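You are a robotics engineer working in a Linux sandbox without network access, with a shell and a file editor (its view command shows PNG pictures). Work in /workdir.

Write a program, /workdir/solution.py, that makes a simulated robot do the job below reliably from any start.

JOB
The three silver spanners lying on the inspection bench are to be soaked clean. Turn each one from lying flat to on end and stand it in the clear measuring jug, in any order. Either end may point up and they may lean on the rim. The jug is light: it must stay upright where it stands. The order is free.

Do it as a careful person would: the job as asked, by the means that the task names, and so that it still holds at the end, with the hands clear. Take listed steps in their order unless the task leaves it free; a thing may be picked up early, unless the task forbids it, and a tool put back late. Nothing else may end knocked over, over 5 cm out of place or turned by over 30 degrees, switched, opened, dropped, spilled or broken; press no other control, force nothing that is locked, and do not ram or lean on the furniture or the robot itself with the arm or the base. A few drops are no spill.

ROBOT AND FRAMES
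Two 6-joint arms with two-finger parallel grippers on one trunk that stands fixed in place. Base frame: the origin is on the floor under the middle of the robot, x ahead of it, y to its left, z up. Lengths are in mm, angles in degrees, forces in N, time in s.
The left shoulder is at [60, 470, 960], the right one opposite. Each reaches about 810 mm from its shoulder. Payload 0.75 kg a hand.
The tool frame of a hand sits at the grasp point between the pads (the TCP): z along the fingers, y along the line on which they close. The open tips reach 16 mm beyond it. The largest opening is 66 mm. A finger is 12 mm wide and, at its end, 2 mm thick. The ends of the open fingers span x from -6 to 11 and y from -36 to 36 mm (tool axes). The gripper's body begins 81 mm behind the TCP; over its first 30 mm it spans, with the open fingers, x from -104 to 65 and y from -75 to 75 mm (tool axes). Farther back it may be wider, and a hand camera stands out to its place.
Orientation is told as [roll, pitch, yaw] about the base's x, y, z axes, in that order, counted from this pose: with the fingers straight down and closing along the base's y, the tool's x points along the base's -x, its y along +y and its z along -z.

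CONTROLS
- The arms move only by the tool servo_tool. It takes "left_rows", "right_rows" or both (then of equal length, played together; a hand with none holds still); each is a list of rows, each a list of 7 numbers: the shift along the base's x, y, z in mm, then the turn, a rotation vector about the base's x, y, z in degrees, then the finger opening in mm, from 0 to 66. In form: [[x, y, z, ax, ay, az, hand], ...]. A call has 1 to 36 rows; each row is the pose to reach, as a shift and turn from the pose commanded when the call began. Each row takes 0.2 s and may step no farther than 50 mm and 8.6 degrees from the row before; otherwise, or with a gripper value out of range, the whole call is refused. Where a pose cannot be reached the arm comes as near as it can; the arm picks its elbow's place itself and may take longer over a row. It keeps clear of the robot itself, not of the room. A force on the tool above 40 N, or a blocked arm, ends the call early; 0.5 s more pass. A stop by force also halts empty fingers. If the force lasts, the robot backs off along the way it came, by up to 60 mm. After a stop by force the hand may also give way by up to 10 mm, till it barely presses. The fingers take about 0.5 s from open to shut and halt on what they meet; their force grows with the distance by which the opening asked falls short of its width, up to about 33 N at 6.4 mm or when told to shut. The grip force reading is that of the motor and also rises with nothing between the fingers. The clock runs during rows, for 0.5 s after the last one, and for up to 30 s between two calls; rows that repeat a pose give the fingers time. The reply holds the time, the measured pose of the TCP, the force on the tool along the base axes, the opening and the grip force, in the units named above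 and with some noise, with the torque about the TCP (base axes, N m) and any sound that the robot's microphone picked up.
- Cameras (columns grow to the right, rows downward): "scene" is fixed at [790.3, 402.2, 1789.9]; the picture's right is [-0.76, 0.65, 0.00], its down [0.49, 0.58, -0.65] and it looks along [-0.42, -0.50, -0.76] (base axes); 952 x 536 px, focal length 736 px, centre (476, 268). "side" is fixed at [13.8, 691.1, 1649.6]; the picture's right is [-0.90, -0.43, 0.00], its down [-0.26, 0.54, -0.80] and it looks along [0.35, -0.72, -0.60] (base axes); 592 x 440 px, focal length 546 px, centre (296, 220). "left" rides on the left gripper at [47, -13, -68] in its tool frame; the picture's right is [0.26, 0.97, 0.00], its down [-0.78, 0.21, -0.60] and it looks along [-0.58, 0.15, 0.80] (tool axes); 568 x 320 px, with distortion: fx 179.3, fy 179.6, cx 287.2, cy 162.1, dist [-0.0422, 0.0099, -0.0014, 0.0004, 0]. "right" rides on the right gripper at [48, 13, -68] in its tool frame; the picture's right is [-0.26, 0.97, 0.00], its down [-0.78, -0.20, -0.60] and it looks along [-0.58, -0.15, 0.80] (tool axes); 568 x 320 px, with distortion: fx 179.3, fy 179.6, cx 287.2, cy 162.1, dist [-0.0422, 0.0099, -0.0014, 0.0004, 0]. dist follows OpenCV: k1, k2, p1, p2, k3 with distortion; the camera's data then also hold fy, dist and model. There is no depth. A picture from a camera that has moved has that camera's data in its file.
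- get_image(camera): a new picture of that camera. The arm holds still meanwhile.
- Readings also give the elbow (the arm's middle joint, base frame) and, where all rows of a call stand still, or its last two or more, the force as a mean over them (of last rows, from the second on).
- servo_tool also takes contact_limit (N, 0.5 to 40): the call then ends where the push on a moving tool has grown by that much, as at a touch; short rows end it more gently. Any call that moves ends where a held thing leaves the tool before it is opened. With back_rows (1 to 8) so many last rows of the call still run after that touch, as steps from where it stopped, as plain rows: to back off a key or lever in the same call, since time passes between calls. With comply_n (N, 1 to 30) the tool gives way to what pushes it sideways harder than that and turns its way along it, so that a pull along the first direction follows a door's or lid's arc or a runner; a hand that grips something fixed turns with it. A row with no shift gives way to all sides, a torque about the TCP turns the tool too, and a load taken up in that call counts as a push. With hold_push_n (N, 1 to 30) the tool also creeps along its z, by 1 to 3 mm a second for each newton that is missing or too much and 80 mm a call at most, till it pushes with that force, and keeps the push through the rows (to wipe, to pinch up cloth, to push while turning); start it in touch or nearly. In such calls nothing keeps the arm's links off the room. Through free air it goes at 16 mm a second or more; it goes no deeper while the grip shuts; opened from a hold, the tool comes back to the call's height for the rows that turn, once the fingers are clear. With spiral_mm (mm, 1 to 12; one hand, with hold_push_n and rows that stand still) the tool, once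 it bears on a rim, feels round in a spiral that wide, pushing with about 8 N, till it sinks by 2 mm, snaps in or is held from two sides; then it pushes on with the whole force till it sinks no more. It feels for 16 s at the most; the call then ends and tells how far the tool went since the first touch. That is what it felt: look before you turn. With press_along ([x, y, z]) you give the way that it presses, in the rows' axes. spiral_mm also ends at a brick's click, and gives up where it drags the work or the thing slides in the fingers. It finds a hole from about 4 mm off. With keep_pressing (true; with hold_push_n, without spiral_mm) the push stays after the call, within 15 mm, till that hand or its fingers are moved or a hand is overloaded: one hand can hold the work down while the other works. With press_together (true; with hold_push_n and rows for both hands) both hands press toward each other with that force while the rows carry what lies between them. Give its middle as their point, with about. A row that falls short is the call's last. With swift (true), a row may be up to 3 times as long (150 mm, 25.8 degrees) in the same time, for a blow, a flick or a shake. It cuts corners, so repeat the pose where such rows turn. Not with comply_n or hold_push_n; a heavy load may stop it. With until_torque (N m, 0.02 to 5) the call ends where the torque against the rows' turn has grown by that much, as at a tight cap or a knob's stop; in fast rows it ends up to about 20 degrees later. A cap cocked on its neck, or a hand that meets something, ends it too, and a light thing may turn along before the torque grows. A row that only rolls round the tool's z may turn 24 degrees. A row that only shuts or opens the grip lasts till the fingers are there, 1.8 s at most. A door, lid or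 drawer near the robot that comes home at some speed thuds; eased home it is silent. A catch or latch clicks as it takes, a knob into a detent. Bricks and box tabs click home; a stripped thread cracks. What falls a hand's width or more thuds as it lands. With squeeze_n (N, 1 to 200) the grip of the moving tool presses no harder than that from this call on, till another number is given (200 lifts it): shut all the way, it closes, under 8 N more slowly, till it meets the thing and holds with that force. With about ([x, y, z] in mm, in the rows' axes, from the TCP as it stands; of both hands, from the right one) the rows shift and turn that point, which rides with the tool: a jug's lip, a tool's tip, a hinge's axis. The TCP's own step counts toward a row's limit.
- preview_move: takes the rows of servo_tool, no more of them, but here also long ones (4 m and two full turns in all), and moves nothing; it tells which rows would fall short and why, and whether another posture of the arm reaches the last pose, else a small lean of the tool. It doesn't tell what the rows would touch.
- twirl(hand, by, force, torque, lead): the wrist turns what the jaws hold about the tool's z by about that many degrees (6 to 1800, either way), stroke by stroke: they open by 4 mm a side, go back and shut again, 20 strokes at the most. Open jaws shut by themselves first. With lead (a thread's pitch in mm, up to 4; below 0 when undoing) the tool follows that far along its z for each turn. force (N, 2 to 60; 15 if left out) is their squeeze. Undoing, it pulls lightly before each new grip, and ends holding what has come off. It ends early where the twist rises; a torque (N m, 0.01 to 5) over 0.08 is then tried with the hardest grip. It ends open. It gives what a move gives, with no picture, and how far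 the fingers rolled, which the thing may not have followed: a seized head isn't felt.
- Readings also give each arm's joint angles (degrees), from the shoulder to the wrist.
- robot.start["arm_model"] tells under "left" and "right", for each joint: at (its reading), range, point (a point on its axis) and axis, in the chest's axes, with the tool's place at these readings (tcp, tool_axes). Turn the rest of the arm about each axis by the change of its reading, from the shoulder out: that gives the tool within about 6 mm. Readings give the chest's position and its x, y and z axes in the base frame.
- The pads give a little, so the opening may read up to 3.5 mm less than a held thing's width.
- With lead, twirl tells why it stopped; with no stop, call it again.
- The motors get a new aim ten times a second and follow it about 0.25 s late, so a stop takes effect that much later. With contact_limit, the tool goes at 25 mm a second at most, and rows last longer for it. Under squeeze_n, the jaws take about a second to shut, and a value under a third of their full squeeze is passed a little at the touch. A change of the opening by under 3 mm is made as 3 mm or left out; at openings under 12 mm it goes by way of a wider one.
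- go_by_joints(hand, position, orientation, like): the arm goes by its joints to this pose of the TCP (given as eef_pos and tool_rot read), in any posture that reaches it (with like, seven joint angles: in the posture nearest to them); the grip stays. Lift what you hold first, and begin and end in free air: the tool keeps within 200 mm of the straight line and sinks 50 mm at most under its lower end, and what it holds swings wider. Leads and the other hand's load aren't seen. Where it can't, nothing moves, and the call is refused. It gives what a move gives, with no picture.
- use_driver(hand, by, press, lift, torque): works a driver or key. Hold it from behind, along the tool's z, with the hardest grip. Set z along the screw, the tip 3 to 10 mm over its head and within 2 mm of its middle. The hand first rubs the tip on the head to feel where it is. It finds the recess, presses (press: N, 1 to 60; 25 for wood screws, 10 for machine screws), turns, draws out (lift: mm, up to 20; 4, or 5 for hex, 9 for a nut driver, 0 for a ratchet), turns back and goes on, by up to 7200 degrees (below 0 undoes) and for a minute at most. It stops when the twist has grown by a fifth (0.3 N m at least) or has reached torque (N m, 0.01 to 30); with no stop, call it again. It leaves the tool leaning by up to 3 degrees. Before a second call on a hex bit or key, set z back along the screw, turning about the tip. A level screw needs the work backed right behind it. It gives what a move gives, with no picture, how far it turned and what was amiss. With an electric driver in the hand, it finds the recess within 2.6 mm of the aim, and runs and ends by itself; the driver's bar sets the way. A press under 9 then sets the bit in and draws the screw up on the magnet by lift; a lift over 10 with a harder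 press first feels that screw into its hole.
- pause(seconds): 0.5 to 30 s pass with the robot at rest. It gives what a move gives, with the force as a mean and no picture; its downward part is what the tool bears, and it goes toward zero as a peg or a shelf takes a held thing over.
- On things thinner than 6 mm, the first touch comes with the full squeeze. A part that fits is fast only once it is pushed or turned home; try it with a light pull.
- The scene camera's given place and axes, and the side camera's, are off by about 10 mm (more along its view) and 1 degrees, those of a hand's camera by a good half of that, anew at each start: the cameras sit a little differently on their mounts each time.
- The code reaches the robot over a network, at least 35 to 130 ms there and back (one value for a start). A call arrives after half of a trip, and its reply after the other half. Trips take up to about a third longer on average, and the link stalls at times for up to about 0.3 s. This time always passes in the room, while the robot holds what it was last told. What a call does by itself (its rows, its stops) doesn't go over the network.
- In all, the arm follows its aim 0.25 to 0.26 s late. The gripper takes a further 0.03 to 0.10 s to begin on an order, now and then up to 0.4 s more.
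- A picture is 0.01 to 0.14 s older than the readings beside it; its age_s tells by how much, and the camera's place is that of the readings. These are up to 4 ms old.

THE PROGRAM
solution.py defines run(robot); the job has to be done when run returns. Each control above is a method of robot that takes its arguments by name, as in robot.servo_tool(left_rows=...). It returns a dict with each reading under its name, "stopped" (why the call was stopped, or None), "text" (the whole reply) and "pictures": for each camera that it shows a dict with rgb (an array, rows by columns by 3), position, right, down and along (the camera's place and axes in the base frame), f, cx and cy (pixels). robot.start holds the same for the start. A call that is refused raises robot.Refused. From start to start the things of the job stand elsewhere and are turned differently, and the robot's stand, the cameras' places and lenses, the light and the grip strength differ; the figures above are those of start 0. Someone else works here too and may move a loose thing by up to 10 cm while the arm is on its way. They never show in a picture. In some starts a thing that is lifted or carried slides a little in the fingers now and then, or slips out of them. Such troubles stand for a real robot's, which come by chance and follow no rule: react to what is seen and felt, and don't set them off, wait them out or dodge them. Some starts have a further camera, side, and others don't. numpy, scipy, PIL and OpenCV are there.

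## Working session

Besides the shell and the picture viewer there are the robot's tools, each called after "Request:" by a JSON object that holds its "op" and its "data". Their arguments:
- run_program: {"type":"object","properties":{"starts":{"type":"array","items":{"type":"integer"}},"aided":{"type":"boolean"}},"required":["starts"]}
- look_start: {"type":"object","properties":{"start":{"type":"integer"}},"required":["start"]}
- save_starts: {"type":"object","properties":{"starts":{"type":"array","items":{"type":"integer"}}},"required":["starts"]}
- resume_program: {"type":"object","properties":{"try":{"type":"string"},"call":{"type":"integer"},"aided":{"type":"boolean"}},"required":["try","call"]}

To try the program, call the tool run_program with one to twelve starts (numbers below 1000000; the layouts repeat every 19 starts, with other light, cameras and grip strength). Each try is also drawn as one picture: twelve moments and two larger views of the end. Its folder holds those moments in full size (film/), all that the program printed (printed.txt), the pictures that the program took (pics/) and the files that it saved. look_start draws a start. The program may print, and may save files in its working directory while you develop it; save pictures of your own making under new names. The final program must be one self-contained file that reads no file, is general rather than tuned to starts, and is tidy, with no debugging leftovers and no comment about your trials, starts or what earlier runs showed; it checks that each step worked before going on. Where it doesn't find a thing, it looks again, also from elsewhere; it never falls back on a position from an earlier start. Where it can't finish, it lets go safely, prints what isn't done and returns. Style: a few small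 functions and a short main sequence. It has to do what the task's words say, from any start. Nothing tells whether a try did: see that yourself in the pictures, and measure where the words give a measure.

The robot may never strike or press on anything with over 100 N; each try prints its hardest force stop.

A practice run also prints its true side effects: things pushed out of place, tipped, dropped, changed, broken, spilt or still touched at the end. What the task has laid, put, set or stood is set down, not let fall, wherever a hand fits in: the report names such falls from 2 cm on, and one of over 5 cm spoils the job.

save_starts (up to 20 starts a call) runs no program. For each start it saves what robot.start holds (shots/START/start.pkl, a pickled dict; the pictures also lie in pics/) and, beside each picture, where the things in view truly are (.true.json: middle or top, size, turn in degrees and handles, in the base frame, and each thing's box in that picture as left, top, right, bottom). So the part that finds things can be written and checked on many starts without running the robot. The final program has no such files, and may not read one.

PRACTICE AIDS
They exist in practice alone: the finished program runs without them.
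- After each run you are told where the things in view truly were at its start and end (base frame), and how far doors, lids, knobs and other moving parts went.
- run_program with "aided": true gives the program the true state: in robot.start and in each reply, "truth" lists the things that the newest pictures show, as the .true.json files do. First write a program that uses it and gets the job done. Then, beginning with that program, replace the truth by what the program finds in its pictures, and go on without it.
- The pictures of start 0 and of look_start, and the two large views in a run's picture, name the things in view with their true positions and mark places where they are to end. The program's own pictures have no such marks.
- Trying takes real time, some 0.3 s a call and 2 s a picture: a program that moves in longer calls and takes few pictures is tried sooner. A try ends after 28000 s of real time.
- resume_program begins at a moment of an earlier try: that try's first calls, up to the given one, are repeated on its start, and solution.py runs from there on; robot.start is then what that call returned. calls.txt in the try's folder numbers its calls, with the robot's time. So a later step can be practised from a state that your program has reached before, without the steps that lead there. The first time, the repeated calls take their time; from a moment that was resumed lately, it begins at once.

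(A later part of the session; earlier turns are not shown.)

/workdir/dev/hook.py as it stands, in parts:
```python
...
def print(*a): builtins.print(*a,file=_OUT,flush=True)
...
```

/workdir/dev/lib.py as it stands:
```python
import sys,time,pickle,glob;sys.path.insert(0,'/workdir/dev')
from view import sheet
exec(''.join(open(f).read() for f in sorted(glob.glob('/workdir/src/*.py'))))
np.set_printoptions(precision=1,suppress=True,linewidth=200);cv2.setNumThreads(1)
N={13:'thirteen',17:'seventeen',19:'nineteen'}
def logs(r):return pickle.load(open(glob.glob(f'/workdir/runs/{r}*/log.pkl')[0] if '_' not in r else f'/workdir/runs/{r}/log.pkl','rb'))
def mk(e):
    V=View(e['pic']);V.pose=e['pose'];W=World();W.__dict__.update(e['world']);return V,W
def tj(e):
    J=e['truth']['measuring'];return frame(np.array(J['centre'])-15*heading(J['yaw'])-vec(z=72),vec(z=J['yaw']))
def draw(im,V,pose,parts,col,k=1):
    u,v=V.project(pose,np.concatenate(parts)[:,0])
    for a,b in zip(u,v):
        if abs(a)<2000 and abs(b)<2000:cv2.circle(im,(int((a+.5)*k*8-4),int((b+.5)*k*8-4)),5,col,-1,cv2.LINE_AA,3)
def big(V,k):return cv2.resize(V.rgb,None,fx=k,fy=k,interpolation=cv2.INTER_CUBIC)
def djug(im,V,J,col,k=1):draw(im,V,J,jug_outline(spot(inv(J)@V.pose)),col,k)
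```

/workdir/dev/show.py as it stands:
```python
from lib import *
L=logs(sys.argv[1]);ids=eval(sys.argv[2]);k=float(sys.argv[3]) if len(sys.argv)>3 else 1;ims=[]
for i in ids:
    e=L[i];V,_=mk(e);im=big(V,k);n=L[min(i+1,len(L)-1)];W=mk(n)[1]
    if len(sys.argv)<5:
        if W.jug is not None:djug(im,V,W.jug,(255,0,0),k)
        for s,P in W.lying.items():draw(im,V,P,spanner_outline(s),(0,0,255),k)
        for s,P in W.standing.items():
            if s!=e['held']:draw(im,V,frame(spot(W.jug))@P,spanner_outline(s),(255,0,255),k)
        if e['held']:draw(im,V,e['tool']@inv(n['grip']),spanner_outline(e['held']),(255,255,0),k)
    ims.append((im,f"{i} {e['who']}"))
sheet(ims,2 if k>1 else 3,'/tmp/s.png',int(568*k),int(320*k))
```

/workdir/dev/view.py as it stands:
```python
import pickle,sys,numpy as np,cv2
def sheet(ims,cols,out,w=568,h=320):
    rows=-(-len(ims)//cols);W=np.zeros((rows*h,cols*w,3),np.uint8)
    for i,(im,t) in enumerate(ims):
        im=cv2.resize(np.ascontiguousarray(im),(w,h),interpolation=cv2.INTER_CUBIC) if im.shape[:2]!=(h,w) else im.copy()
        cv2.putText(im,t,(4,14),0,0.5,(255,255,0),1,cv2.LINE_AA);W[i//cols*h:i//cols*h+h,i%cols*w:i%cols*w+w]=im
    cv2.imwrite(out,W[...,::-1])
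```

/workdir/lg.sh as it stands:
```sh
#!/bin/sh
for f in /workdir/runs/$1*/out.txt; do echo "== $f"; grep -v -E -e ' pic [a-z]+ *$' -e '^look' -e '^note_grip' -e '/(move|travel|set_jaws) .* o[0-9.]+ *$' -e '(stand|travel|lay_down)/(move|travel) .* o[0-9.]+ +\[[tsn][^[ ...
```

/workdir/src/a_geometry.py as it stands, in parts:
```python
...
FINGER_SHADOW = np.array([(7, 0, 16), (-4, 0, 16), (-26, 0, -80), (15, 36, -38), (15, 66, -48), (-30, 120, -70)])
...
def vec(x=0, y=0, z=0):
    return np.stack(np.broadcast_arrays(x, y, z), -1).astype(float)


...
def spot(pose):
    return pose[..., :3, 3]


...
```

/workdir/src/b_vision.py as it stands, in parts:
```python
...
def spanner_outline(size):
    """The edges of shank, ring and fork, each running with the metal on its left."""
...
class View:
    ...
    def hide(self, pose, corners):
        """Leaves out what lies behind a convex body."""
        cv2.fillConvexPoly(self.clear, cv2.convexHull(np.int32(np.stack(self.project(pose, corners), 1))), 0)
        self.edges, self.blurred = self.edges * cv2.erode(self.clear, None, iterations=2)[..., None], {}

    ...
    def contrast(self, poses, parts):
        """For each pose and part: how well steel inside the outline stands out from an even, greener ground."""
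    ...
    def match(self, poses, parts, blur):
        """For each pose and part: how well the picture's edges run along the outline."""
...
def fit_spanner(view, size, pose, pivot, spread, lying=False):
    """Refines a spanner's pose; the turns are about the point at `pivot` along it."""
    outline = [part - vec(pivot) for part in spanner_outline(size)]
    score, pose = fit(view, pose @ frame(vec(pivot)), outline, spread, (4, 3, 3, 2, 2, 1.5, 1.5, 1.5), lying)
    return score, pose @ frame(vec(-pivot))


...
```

Request:
{"op": "run_program", "data": {"starts": [9,7], "aided": true}}

```text
start 9: the program ran to its end; ended at 253 s after 136 calls; force stops 0; side effects: none; picture: runs/015_start9/film.png
truly, at the start (base frame, mm): nineteen millimetre spanner middle [390.0, -50.0, 865.0], turned -90.0 degrees; measuring jug middle [515.0, -90.0, 932.0], turned 0.0 degrees; seventeen millimetre spanner middle [330.0, -50.0, 865.0], turned -90.0 degrees; thirteen millimetre spanner middle [270.0, -50.0, 864.0], turned -90.0 degrees; press lever middle [402.0, 256.0, 1180.0], turned to -0.0 degrees (shut 0.0, open 100.0); oil can middle [360.0, 500.0, 953.0], turned -15.0 degrees; press ram middle [360.0, 200.0, 1052.0], slid to -0.0 (shut 0.0, open 60.0); oil pad tin middle [535.0, 510.0, 870.0], turned -90.0 degrees; rubber stamp middle [550.0, 380.0, 899.0], turned -10.0 degrees; degreaser spray bottle trigger middle [680.0, 551.0, 1040.0], turned to -0.0 degrees (shut 0.0, open 20.0); steel end plug middle [495.0, 265.0, 871.0], turned 50.0 degrees
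truly, at the end (base frame, mm): nineteen millimetre spanner middle [506.0, -70.0, 956.0], turned 52.0 degrees; measuring jug middle [515.0, -89.0, 932.0], turned 0.0 degrees; seventeen millimetre spanner middle [536.0, -93.0, 960.0], turned 19.0 degrees; thirteen millimetre spanner middle [521.0, -70.0, 947.0], turned 11.0 degrees; press lever middle [402.0, 256.0, 1180.0], turned to -0.0 degrees (shut 0.0, open 100.0); oil can middle [360.0, 500.0, 953.0], turned -15.0 degrees; press ram middle [360.0, 200.0, 1052.0], slid to -0.0 (shut 0.0, open 60.0); oil pad tin middle [535.0, 510.0, 870.0], turned -90.0 degrees; rubber stamp middle [550.0, 380.0, 899.0], turned -10.0 degrees; degreaser spray bottle trigger middle [680.0, 551.0, 1040.0], turned to -0.0 degrees (shut 0.0, open 20.0); steel end plug middle [495.0, 265.0, 871.0], turned 50.0 degrees
truly, parts that move: press lever turns from 0 (shut) to 100 (open) degrees: -0 at the start, -0 to -0 on the way, -0 at the end; press ram slides from 0 (shut) to 60 (open) mm: -0 at the start, -0 to -0 on the way, -0 at the end; degreaser spray bottle trigger turns from 0 (shut) to 20 (open) degrees: -0 at the start, -0 to -0 on the way, -0 at the end; jaw drawer slides from 0 (shut) to 380 (open) mm: 0 at the start, 0 to 0 on the way, 0 at the end

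start 7: the program ran to its end; ended at 284 s after 148 calls; force stops 0; side effects: none; picture: runs/015_start7/film.png
truly, at the start (base frame, mm): nineteen millimetre spanner middle [390.0, 150.0, 865.0], turned -90.0 degrees; measuring jug middle [515.0, 110.0, 932.0], turned 0.0 degrees; seventeen millimetre spanner middle [330.0, 150.0, 865.0], turned -90.0 degrees; thirteen millimetre spanner middle [270.0, 150.0, 864.0], turned -90.0 degrees; press lever middle [402.0, 456.0, 1180.0], turned to -0.0 degrees (shut 0.0, open 100.0); press ram middle [360.0, 400.0, 1052.0], slid to -0.0 (shut 0.0, open 60.0); steel end plug middle [500.0, 320.0, 871.0], turned -90.0 degrees; steel end plug middle [510.0, 390.0, 871.0], turned -20.0 degrees; steel end plug middle [495.0, 465.0, 871.0], turned 50.0 degrees
truly, at the end (base frame, mm): nineteen millimetre spanner middle [390.0, 150.0, 865.0], turned -90.0 degrees; measuring jug middle [512.0, 111.0, 932.0], turned 2.0 degrees; seventeen millimetre spanner middle [516.0, 71.0, 963.0], turned 152.0 degrees; thirteen millimetre spanner middle [527.0, 100.0, 945.0], turned 124.0 degrees; press ram middle [360.0, 400.0, 1052.0], slid to -0.0 (shut 0.0, open 60.0); press lever middle [402.0, 456.0, 1180.0], turned to -0.0 degrees (shut 0.0, open 100.0); oil can middle [360.0, 700.0, 953.0], turned -15.0 degrees; steel end plug middle [495.0, 465.0, 871.0], turned 50.0 degrees
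truly, parts that move: press lever turns from 0 (shut) to 100 (open) degrees: -0 at the start, -0 to -0 on the way, -0 at the end; press ram slides from 0 (shut) to 60 (open) mm: -0 at the start, -0 to -0 on the way, -0 at the end; jaw drawer slides from 0 (shut) to 380 (open) mm: 0 at the start, 0 to 0 on the way, 0 at the end; toggle clamp bar turns from -3 (shut) to 100 (open) degrees: 81.1 at the start, 81.1 to 81.1 on the way, 81.1 at the end; toggle clamp link turns from -170 (shut) to 15 (open) degrees: -116.5 at the start, -116.5 to -116.5 on the way, -116.5 at the end
```

```bash
cd /workdir; ./lg.sh 015
```

```text
== /workdir/runs/015_start7/out.txt
note_spanners: 0.91/219 0.86/203 0.86/173 -> 19:[-0.8 -29.6 1. ] y-90 17:[0.1 -31.2 1. ] y-90 13:[1.5 -32.9 2. ] y-90
plan_pick: left 13 tip[-47.2 0. -6. ] lean28 az180 side0 
note_jug: True [-1. -4.6 -6.8] score 0.34 sag [3.1 3.3]
note_spanners: 0.98/203 0.90/180 0.80/207 -> 17:[-3.8 0.2 1. ] y-91 13:[-2.8 2.7 2. ] y-91 19:[-5.4 -2.6 1. ] y-92
plan_pick: left 13 tip[-47.2 0. -6. ] lean28 az180 side0 
fit_spanner: 0.67 shift [8.8 -6.1 -0.8] turn [0.8 0.3 -2.4] err [-9.1 -6. 1.2]
 #9 24s grasp/touch_down l n19 d[0 0 0 0 0 0 0] p[267 191 882] F[2 0 11] o0.0 [thirt [273 149 864] y-90 t1 z-2]
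Trying again: the fingers missed the shank
plan_pick: left 13 tip[-47.2 0. -6. ] lean28 az180 side0 
note_jug: True [-1.7 -1.5 -5.1] score 0.38 sag [2.7 2.7]
note_spanners: 0.96/215 0.92/204 0.91/177 -> 19:[-5.1 5.8 1. ] y-91 17:[-3. 4.7 1. ] y-91 13:[-1. 6.4 2. ] y-92
plan_pick: left 13 tip[-47.2 0. -6. ] lean28 az180 side0 
fit_spanner: 0.69 shift [10. -7.9 0. ] turn [1.9 0.5 -1.6] err [-9.2 -3.3 2. ]
 #20 45s grasp/touch_down l n19 d[0 0 0 0 0 0 0] p[269 193 883] F[1 1 8] o0.0 
Trying again: the fingers missed the shank
 #21 46s back_off/set_jaws l n2 d[0 0 0 0 0 0 48] p[271 193 883] F[3 0 10] o47.3 [thirt [257 149 864] y-87 t1 z-2]
plan_pick: left 13 tip[-47.2 0. -6. ] lean28 az180 side0 
note_jug: True [3.2 -3.6 1.8] score 0.37 sag [1.8 3. ]
note_spanners: 0.84/179 0.83/204 0.70/205 -> 13:[4.1 1.6 2. ] y-89 17:[3.4 -2.8 1. ] y-91 19:[2.6 -9.2 1. ] y-91
plan_pick: left 13 tip[-47.2 0. -6. ] lean28 az180 side0 
fit_spanner: 0.60 shift [5.3 -11.6 -0.2] turn [1.2 0.9 -1.9] err [-7.4 -3.8 1.8]
 #32 66s grasp/touch_down l n19 d[0 0 0 0 0 0 0] p[253 193 882] F[0 0 8] o0.0 
Trying again: the fingers missed the shank
plan_pick: left 13 tip[-47.2 0. -6. ] lean28 az180 side0 
note_jug: True [-0.4 -1. -4.7] score 0.36 sag [3.1 3. ]
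note_spanners: 1.02/221 0.82/171 0.73/199 -> 19:[-4.2 3.4 1. ] y-90 13:[0.1 0. 2. ] y-89 17:[-1.3 2.9 1. ] y-91F
plan_pick: left 13 tip[-47.2 0. -6. ] lean28 az180 side0 
fit_spanner: 0.60 shift [5.9 -8.4 -1.4] turn [0.8 0.7 -2. ] err [-8.1 -6.1 0.6]
 #43 86s grasp/touch_down l n19 d[0 0 0 0 0 0 0] p[252 190 882] F[0 3 14] o0.0 [thirt [262 148 864] y-88 t1 z-2]
Trying again: the fingers missed the shank
 #44 88s back_off/set_jaws l n2 d[0 0 0 0 0 0 48] p[252 189 881] F[0 2 9] o47.9 [thirt [278 148 864] y-93 t1 z-2]
plan_pick: left 13 tip[-47.2 0. -6. ] lean28 az180 side0 
note_jug: True [0. 0.5 -5. ] score 0.35 sag [2.9 2.4]
note_spanners: 0.99/218 0.94/175 0.80/200 -> 19:[-4. 5.4 1. ] y-91 13:[-1.1 5. 2. ] y-95 17:[-0.4 4.1 1. ] y-91F
plan_pick: left 13 tip[-47.2 0. -6. ] lean28 az180 side0 
fit_spanner: 0.71 shift [9.5 -9. -1.9] turn [2.2 0.6 -3.5] err [-10.8 -3.8 0.1]
 #55 108s grasp/touch_down l n19 d[0 0 0 0 0 0 0] p[276 191 882] F[0 2 11] o0.0 [thirt [280 147 864] y-94 t1 z-2]
Trying again: the fingers missed the shank
plan_pick: left 13 tip[-47.2 0. -6. ] lean28 az180 side0 
note_jug: True [0.3 -3.1 -5.3] score 0.31 sag [1.8 2.7]
note_spanners: 1.04/218 0.97/203 0.97/176 -> 19:[-3.3 5.3 1. ] y-91 17:[-1.5 6.8 1. ] y-92 13:[-0.8 6.9 2. ] y-96
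plan_pick: left 13 tip[-47.2 0. -6. ] lean28 az180 side0 
fit_spanner: 0.70 shift [11.4 -8.1 -2.5] turn [1.8 0.3 -3.3] err [-10. -3.7 -0.5]
 #66 129s grasp/touch_down l n19 d[0 0 0 0 0 0 0] p[280 190 878] F[0 0 7] o11.9 
 #67 132s stand/move l n7 d[0 0 70 -9 -7 0 0] p[280 191 934] F[0 -1 1] o0.0 stopped in row 7 (left hand): the held thing left the tool; the commanded pose is now the measured one [thirt [282
Trying again: the spanner slipped out
note_spanners: 0.95/215 0.75/198 -> 19:[-0.8 -28.9 1. ] y-90 17:[0.1 -30.3 1. ] y-91
note_spanners: 0.78/176 0.64/196 -> 13:[-3.5 0.7 2. ] y-94 17:[53.8 -4.5 1. ] y-89
note_spanners: -> 
note_spanners: -> 
plan_pick: left 13 tip[-47.2 0. -6. ] lean28 az180 side0 
note_jug: True [2.8 -0.6 1.9] score 0.32 sag [1.3 2.5]
note_spanners: 0.88/177 0.88/203 0.72/205 -> 13:[3.7 5.7 2. ] y-96 19:[-56.3 3.1 1. ] y-91 17:[63.5 -4.2 1. ] y-93
plan_pick: left 13 tip[-47.2 0. -6. ] lean20 az180 side0 
fit_spanner: 0.61 shift [8.7 -8.7 -2. ] turn [1.7 0.4 -2.2] err [-5.8 -2.2 0. ]
 #82 155s grasp/touch_down l n19 d[0 0 0 0 0 0 0] p[286 191 879] F[2 -2 7] o11.6 [thirt [284 148 864] y-95 t1 z-2]
plan_stand: 3.6 foot[-6. 9.] lean19 az23 tool35 q[505. -47. 71. 49. 46. 115.] entry[496. -54. 55. 64. 51. 107.] centre [529.3 112.8 948.5]
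note_jug: True [-1.7 -1.3 -1.8] score 0.37 sag [2. 2.9]
 #98 181s seat/move l n9 d[10 -4 -33 1 4 0 0] p[535 108 1000] F[-12 11 3] o11.9 [thirt [539 116 949] y161 t75 z2]
 #99 181s stand/seat l n1 d[0 0 14 0 0 0 0] p[535 107 1002] F[-12 14 -4] o11.9 [thirt [538 115 950] y162 t74 z5]
 #100 183s stand/set_jaws l n2 d[0 0 0 0 0 0 26] p[535 107 1003] F[-11 13 -3] o25.8 [thirt [537 111 948] y153 t73 z2]
plan_pick: left 17 tip[-54.5 0. -6. ] lean12 az180 side0 
note_jug: True [2.6 1.2 1.9] score 0.26 sag [2.7 2. ]
note_spanners: 1.01/207 1.00/220 -> 17:[2.7 2.7 1. ] y-91 19:[3.3 2.9 1. ] y-91
plan_pick: left 17 tip[-54.5 0. -6. ] lean20 az180 side0 
fit_spanner: 0.54 shift [9.1 -9.7 -3. ] turn [2.4 0.3 -2.5] err [-7.1 -6.2 -2. ]
 #114 211s grasp/touch_down l n19 d[0 0 0 0 0 0 0] p[328 197 880] F[0 0 7] o15.6 
plan_stand: 2.0 foot[-16. -20.] lean20 az-9 tool-15 q[486. -37. 67. -27. 30. -148.] entry[473. -33. 50. -41. 28. -136.] centre [498.2 79.4 961. ]
note_jug: True [-4.9 -4.9 -8.7] score 0.27 sag [2.4 2.9]
 #124 234s stand/move l n10 d[18 -21 -91 8 7 0 0] p[490 98 1096] F[-7 5 -2] o15.6 [measu [513 112 932] y1 t0 z0] [seven [508 87 1045] y-59 t96 z83] [thirt [528 101 945] y124 t74 z-1]
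 #128 240s seat/move l n8 d[7 -7 -30 3 3 0 0] p[502 66 1017] F[-11 11 1] o15.6 [seven [509 67 964] y134 t79 z3]
 #129 241s stand/seat l n1 d[0 0 18 0 0 0 0] p[501 67 1019] F[-13 12 -5] o15.6 [measu [512 111 932] y2 t0 z0] [seven [507 68 966] y134 t78 z6]
 #130 242s stand/set_jaws l n2 d[0 0 0 0 0 0 30] p[501 66 1020] F[-9 8 -3] o29.6 [seven [516 71 963] y152 t76 z2]
plan_pick: left 19 tip[0. 0. -6.] lean32 az-172 side6 drag to [322.9 143.7 865.3]
note_jug: True [-23.8 22.1 -44. ] score 0.22 sag [8.8 -2.5]
note_spanners: 0.93/193 -> 19:[-39. 44.2 1. ] y-94
plan_pick: left 19 tip[-58.3 0. -6. ] lean4 az180 side0 
fit_spanner: 0.45 shift [29.9 23.8 -4.6] turn [8.1 1.2 1.6] err [-17.1 12.9 -3.6]
Trying again: the spanner has moved
== /workdir/runs/015_start9/out.txt
note_spanners: 1.05/200 1.03/215 0.96/175 -> 17:[-4.9 -3.3 1. ] y-91 19:[-6. -2.9 1. ] y-91 13:[-3.2 -2.8 2. ] y-91
plan_pick: right 13 tip[29.8 0. -6. ] lean28 az0 side0 
note_jug: True [-1.8 15.6 -0.7] score 0.30 sag [3.1 0.6]
note_spanners: 1.12/200 1.09/175 0.72/217 -> 17:[-5.1 7.2 1. ] y-88 13:[-4.7 5.1 2. ] y-89 19:[-7.1 8.4 1. ] y-89
plan_pick: right 13 tip[29.8 0. -6. ] lean28 az0 side0 
fit_spanner: 0.80 shift [5.8 0.8 1.7] turn [-1.7 0.5 -0. ] err [-3.7 -0.7 3.7]
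 #10 23s grasp/touch_down r n19 d[0 0 0 0 0 0 0] p[270 -81 882] F[1 -1 11] o0.0 [thirt [273 -49 864] y-88 t1 z-2]
Trying again: the fingers missed the shank
 #11 24s back_off/set_jaws r n2 d[0 0 0 0 0 0 48] p[269 -80 881] F[0 0 10] o47.5 [thirt [291 -49 864] y-85 t1 z-2]
 #12 26s back_off/move r n6 d[0 0 60 7 -4 0 48] p[268 -81 924] F[6 12 -4] o47.5 [thirt [290 -50 864] y-85 t1 z-2]
plan_pick: right 13 tip[29.8 0. -6. ] lean28 az0 side0 
note_jug: True [-6.1 16.3 -2.3] score 0.33 sag [3.7 0.2]
note_spanners: 1.10/203 1.07/218 0.95/175 -> 17:[-8.1 10.6 1. ] y-88 19:[-9.4 12. 1. ] y-90 13:[-7.3 7.6 2. ] y-84
plan_pick: right 13 tip[29.8 0. -6. ] lean28 az0 side0 
fit_spanner: 0.49 shift [-6.1 1.5 -5.7] turn [-1.7 0.3 -0.6] err [-6.5 13.8 -3.7]
 #22 45s grasp/touch_down r n19 d[0 0 0 0 0 0 0] p[286 -66 876] F[0 0 8] o13.1 [thirt [288 -49 864] y-87 t1 z-2]
plan_stand: 8.6 foot[-2. 12.] lean17 az30 tool45 q[539. 34. 72. 43. 58. 115.] entry[540. 27. 58. 55. 64. 112.] centre [498.2 -57.8 949.8]
note_jug: True [-2.9 -1.3 -11.6] score 0.32 sag [2.8 -1.3]
 #37 70s seat/move r n7 d[3 7 -27 -3 1 0 0] p[498 -60 968] F[-15 -11 -1] o13.1 [thirt [500 -53 953] y68 t76 z6]
 #38 71s seat/move r n3 d[0 0 -9 0 0 0 0] p[500 -59 967] F[-8 -7 4] o13.1 [thirt [501 -52 951] y70 t76 z5]
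 #39 72s stand/seat r n1 d[0 0 11 0 0 0 0] p[499 -58 969] F[-16 -10 -3] o13.1 [thirt [500 -51 953] y69 t75 z7]
 #40 73s stand/set_jaws r n2 d[0 0 0 0 0 0 27] p[499 -57 970] F[-14 -9 -2] o27.2 [thirt [504 -51 949] y60 t74 z3]
plan_pick: right 17 tip[34.3 0. -6. ] lean28 az0 side0 
note_jug: True [-4.6 9.4 -2.5] score 0.29 sag [3.7 -0.4]
note_spanners: 1.17/204 0.66/212 -> 17:[-7.2 3.7 1. ] y-89 19:[-9.6 1.9 1. ] y-87
plan_pick: right 17 tip[34.3 0. -6. ] lean28 az0 side0 
fit_spanner: 0.77 shift [-9.2 2.5 -1.8] turn [-1.6 0.5 0.5] err [-4.9 13. -0.8]
 #55 104s grasp/touch_down r n19 d[0 0 0 0 0 0 0] p[326 -70 876] F[-3 -3 6] o17.8 
plan_stand: 3.1 foot[-13. -16.] lean19 az-21 tool-40 q[535. 49. 70. -38. 55. -124.] entry[530. 56. 55. -52. 59. -118.] centre [531. -98.3 961.7]
note_jug: True [-10.3 10.9 -1.4] score 0.22 sag [2.6 -1.4]
 #68 127s seat/move r n8 d[10 2 -29 -1 3 0 0] p[523 -86 992] F[-12 -15 -2] o17.8 [seven [533 -95 962] y19 t73 z2]
 #69 128s seat/move r n2 d[0 2 -7 0 0 0 0] p[524 -85 992] F[-10 -15 0] o17.8 [seven [534 -94 962] y19 t72 z2]
 #70 129s stand/seat r n1 d[0 0 9 0 0 0 0] p[524 -85 994] F[-12 -16 -3] o17.8 [seven [534 -95 964] y18 t72 z5]
 #71 130s stand/set_jaws r n2 d[0 0 0 0 0 0 32] p[525 -85 995] F[-10 -14 -3] o31.9 [seven [537 -93 960] y19 t70 z2]
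plan_pick: right 19 tip[41. 0. -6.] lean44 az-6 side-6 drag to [283.5 -36.1 861.3]
note_jug: True [3.7 21. 28. ] score 0.25 sag [-0.7 -4.9]
note_spanners: -> 
Trying again: the spanner is not where it was
note_spanners: 0.98/214 -> 19:[-6.2 -2.3 1. ] y-91
plan_pick: right 19 tip[41. 0. -6.] lean32 az0 side0 drag to [283.5 -36.1 861.3]
note_jug: True [0.1 13.7 6.1] score 0.23 sag [1.7 -0.9]
note_spanners: 1.08/224 -> 19:[-1. 13.2 1. ] y-89
plan_pick: right 19 tip[41. 0. -6.] lean44 az-6 side-6 drag to [283.5 -36.1 861.3]
fit_spanner: 0.67 shift [8.1 -8.5 -0.9] turn [-1.2 0. -1.6] err [-9.3 4.9 0.1]
 #95 169s grasp/touch_down r n19 d[0 0 0 0 0 0 0] p[375 -92 874] F[-5 -1 8] o21.2 [ninet [393 -49 865] y-102 t1 z-2]
 #101 178s seat/move r n7 d[0 -1 -25 0 0 0 0] p[287 -83 882] F[0 1 4] o21.2 [ninet [302 -38 870] y-98 t3 z-1]
 #102 179s lay_down/seat r n1 d[0 0 17 0 0 0 0] p[282 -89 878] F[0 2 -7] o21.2 [ninet [296 -45 867] y-97 t1 z0]
 #103 180s lay_down/set_jaws r n2 d[0 0 0 0 0 0 48] p[283 -88 882] F[0 0 -7] o48.2 [ninet [296 -45 865] y-97 t1 z-2]
plan_pick: right 19 tip[-58.3 0. -6. ] lean4 az180 side0 
note_jug: True [0.3 13.9 -8.1] score 0.22 sag [4. -0.9]
note_spanners: 1.16/217 -> 19:[-6. 8.8 1. ] y-96
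plan_pick: right 19 tip[36.7 0. -6. ] lean28 az0 side0 
fit_spanner: 0.71 shift [3.9 2.2 -0.9] turn [1.9 -0.2 1.5] err [-4.2 4.6 0.1]
 #113 212s grasp/touch_down r n19 d[0 0 0 0 0 0 0] p[290 -77 877] F[-1 1 6] o20.9 [ninet [299 -44 865] y-97 t1 z-2]
plan_stand: 6.9 foot[-27. 5.] lean20 az31 tool40 q[536. 35. 69. 36. 57. 124.] entry[536. 27. 55. 53. 62. 117.] centre [487.5 -68.1 967.4]
note_jug: True [-4.2 -0.5 -9.6] score 0.27 sag [3.7 -0.4]
 #127 237s seat/move r n9 d[3 10 -33 -4 1 0 0] p[483 -62 1000] F[-11 -7 5] o20.9 [ninet [483 -64 967] y76 t69 z4]
 #128 238s stand/seat r n1 d[0 0 11 0 0 0 0] p[482 -63 1000] F[-16 -10 -2] o20.9 [ninet [482 -66 966] y76 t68 z4]
 #129 239s stand/set_jaws r n2 d[0 0 0 0 0 0 35] p[484 -64 1000] F[-8 -5 0] o34.9 [ninet [488 -65 960] y69 t61 z1] [thirt [516 -61 948] y32 t75 z1]
 #130 241s stand/move r n7 d[-2 -13 35 0 0 0 35] p[483 -73 1010] F[0 2 -7] o34.7 [ninet [506 -70 956] y52 t56 z3] [thirt [521 -70 947] y11 t77 z0]
```

```bash
cd /workdir; export OMP_NUM_THREADS=1 OPENBLAS_NUM_THREADS=1; cat > dev/t_low.py <<'E'
from lib import *
ims=[]
for r in sys.argv[1:]:
  L=logs(r)
  for i,e in enumerate(L):
    if e['who']!='grasp':continue
    V,W=mk(e);k=2;im=big(V,k);n=min(W.lying,key=lambda n:abs(spot(inv(W.lying[n])@e['tool'])[1]));P0=W.lying[n];pv=spot(inv(P0)@e['tool'])[0]
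    for side in (1,-1):V.hide(e['tool'],(FINGER_SHADOW+vec(y=e['open']/2))*(1,side,1))
    s,P=fit_spanner(V,n,P0,pv,(14,12,5,2,3,4),True);o=spanner_outline(n)
    print(r,i,n,f'{s:.2f}',spot(P)-e['truth'][N[n]]['centre'],V.contrast(P[None],o)[0]*100,V.match(P[None],o,1.5)[0]*100)
    draw(im,V,P,o,(255,0,0),k);ims.append((im[:480,440:720],f'{r[-2:]} {i}'))
sheet(ims[-12:],6,'/tmp/s.png',280,480)
E
cd dev; python3 t_low.py 015_start7 015_start9; grep -h note_grip ../runs/015*/out.txt
```

```text
015_start7 3 13 0.67 [-9.2 -5.2  2. ] [81.3  9.3 70.2] [22.4 42.4 20.2]
015_start7 5 13 0.69 [-9.2 -3.8  1.5] [81.8 10.4 72.7] [22.1 42.  20. ]
015_start7 7 13 0.61 [-7.4 -3.4  2.6] [74.9  2.5 64.8] [23.4 32.5 19. ]
015_start7 9 13 0.61 [-8.4 -5.3  1.4] [75.9  5.7 58.6] [21.  36.7 21.1]
015_start7 11 13 0.70 [-10.7  -4.   -0.2] [81.2 14.4 62.6] [24.7 42.2 16.3]
015_start7 13 13 0.70 [-10.1  -3.7  -0.3] [81.2 13.7 65.3] [22.7 45.1 14.8]
015_start7 17 13 0.61 [-5.7 -2.2 -0.2] [70.8  1.1 77.2] [22.6 47.9 22.7]
015_start7 23 17 0.54 [-7.1 -6.6 -2. ] [74.   1.9 52.7] [18.  31.6 26.1]
015_start7 29 19 0.44 [-16.3  12.4  -3.8] [81.6 30.3 62.2] [20.7 29.8 19.9]
015_start9 3 13 0.79 [-3.7  7.5  1.7] [66.3 34.   6.5] [16.1 30.2  1.8]
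015_start9 5 13 0.49 [-6.4 15.8 -5.8] [52.9 55.1 12.3] [16.5 30.   4.6]
015_start9 11 17 0.77 [-5.  12.4 -0.3] [56.3 52.1  3.7] [13.4 37.7  1.9]
015_start9 20 19 0.67 [-9.7  4.1  0.5] [32.3 29.5  5.5] [20.3 14.6  0. ]
015_start9 22 19 0.71 [-4.6  3.9  1.2] [45.8 37.5  6.9] [12.5 33.1 -0.3]
note_grip: 0.15 tip[-47.2  -0.   -6. ] lean20 az180 side0 (0.0s)
note_grip: 0.18 tip[-47.2  -0.   -6. ] lean20 az180 side0 (0.1s)
note_grip: 0.12 tip[-47.2  -0.   -6. ] lean20 az180 side0 (0.1s)
note_grip: 0.16 tip[-54.5  -0.   -6. ] lean20 az180 side0 (0.1s)
note_grip: 0.10 tip[-54.5  -0.   -6. ] lean20 az180 side0 (0.1s)
note_grip: 0.18 tip[-54.5  -0.   -6. ] lean20 az180 side0 (0.1s)
note_grip: 0.18 tip[29.8 -0.  -6. ] lean28 az-0 side0 (0.1s)
note_grip: 0.18 tip[29.8 -0.  -6. ] lean28 az-0 side0 (0.0s)
note_grip: 0.14 tip[29.8 -0.  -6. ] lean28 az-0 side0 (0.0s)
note_grip: 0.14 tip[34.3 -0.  -6. ] lean28 az-0 side0 (0.1s)
note_grip: 0.16 tip[34.3 -0.  -6. ] lean28 az-0 side0 (0.1s)
note_grip: 0.15 tip[34.3 -0.  -6. ] lean28 az-0 side0 (0.0s)
note_grip: 0.20 tip[36.7  0.  -6. ] lean28 az0 side0 (0.1s)
note_grip: 0.22 tip[36.7  0.  -6. ] lean28 az0 side0 (0.1s)
note_grip: 0.13 tip[36.7  0.  -6. ] lean28 az0 side0 (0.0s)
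```

View /tmp/s.png

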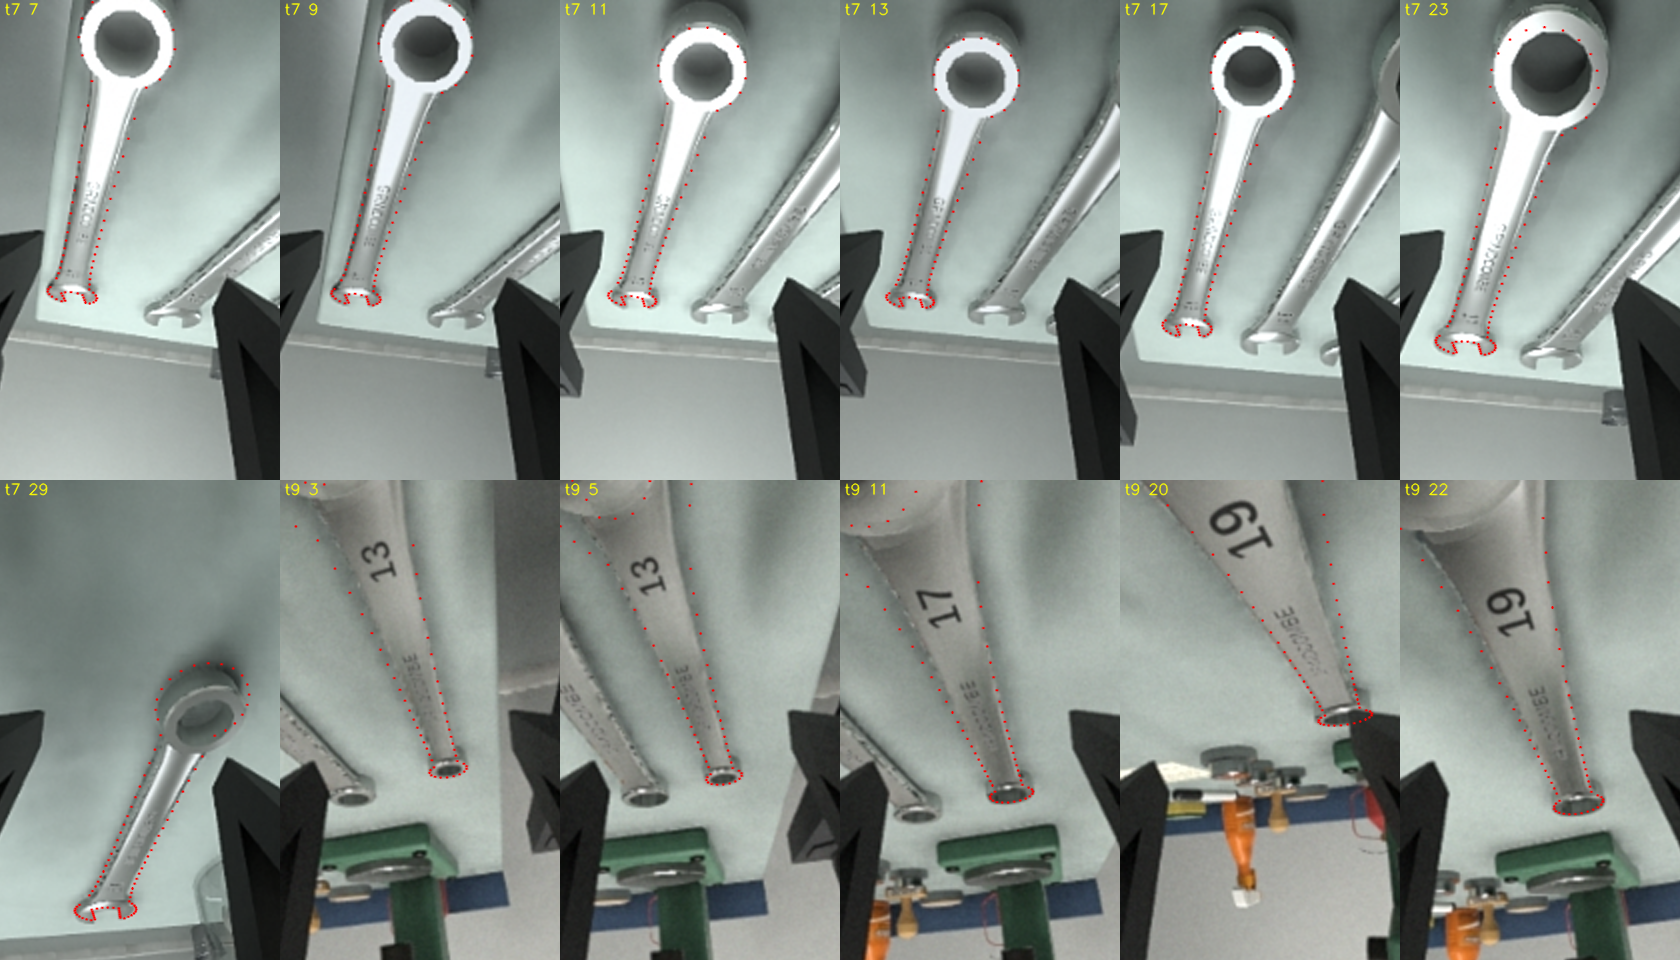

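```bash
cd /workdir; python3 dev/show.py 015_start9 7,9,13,15,16,24,25,26,19 1; cp /tmp/s.png /tmp/s1.png
```

```text
(no output)
```

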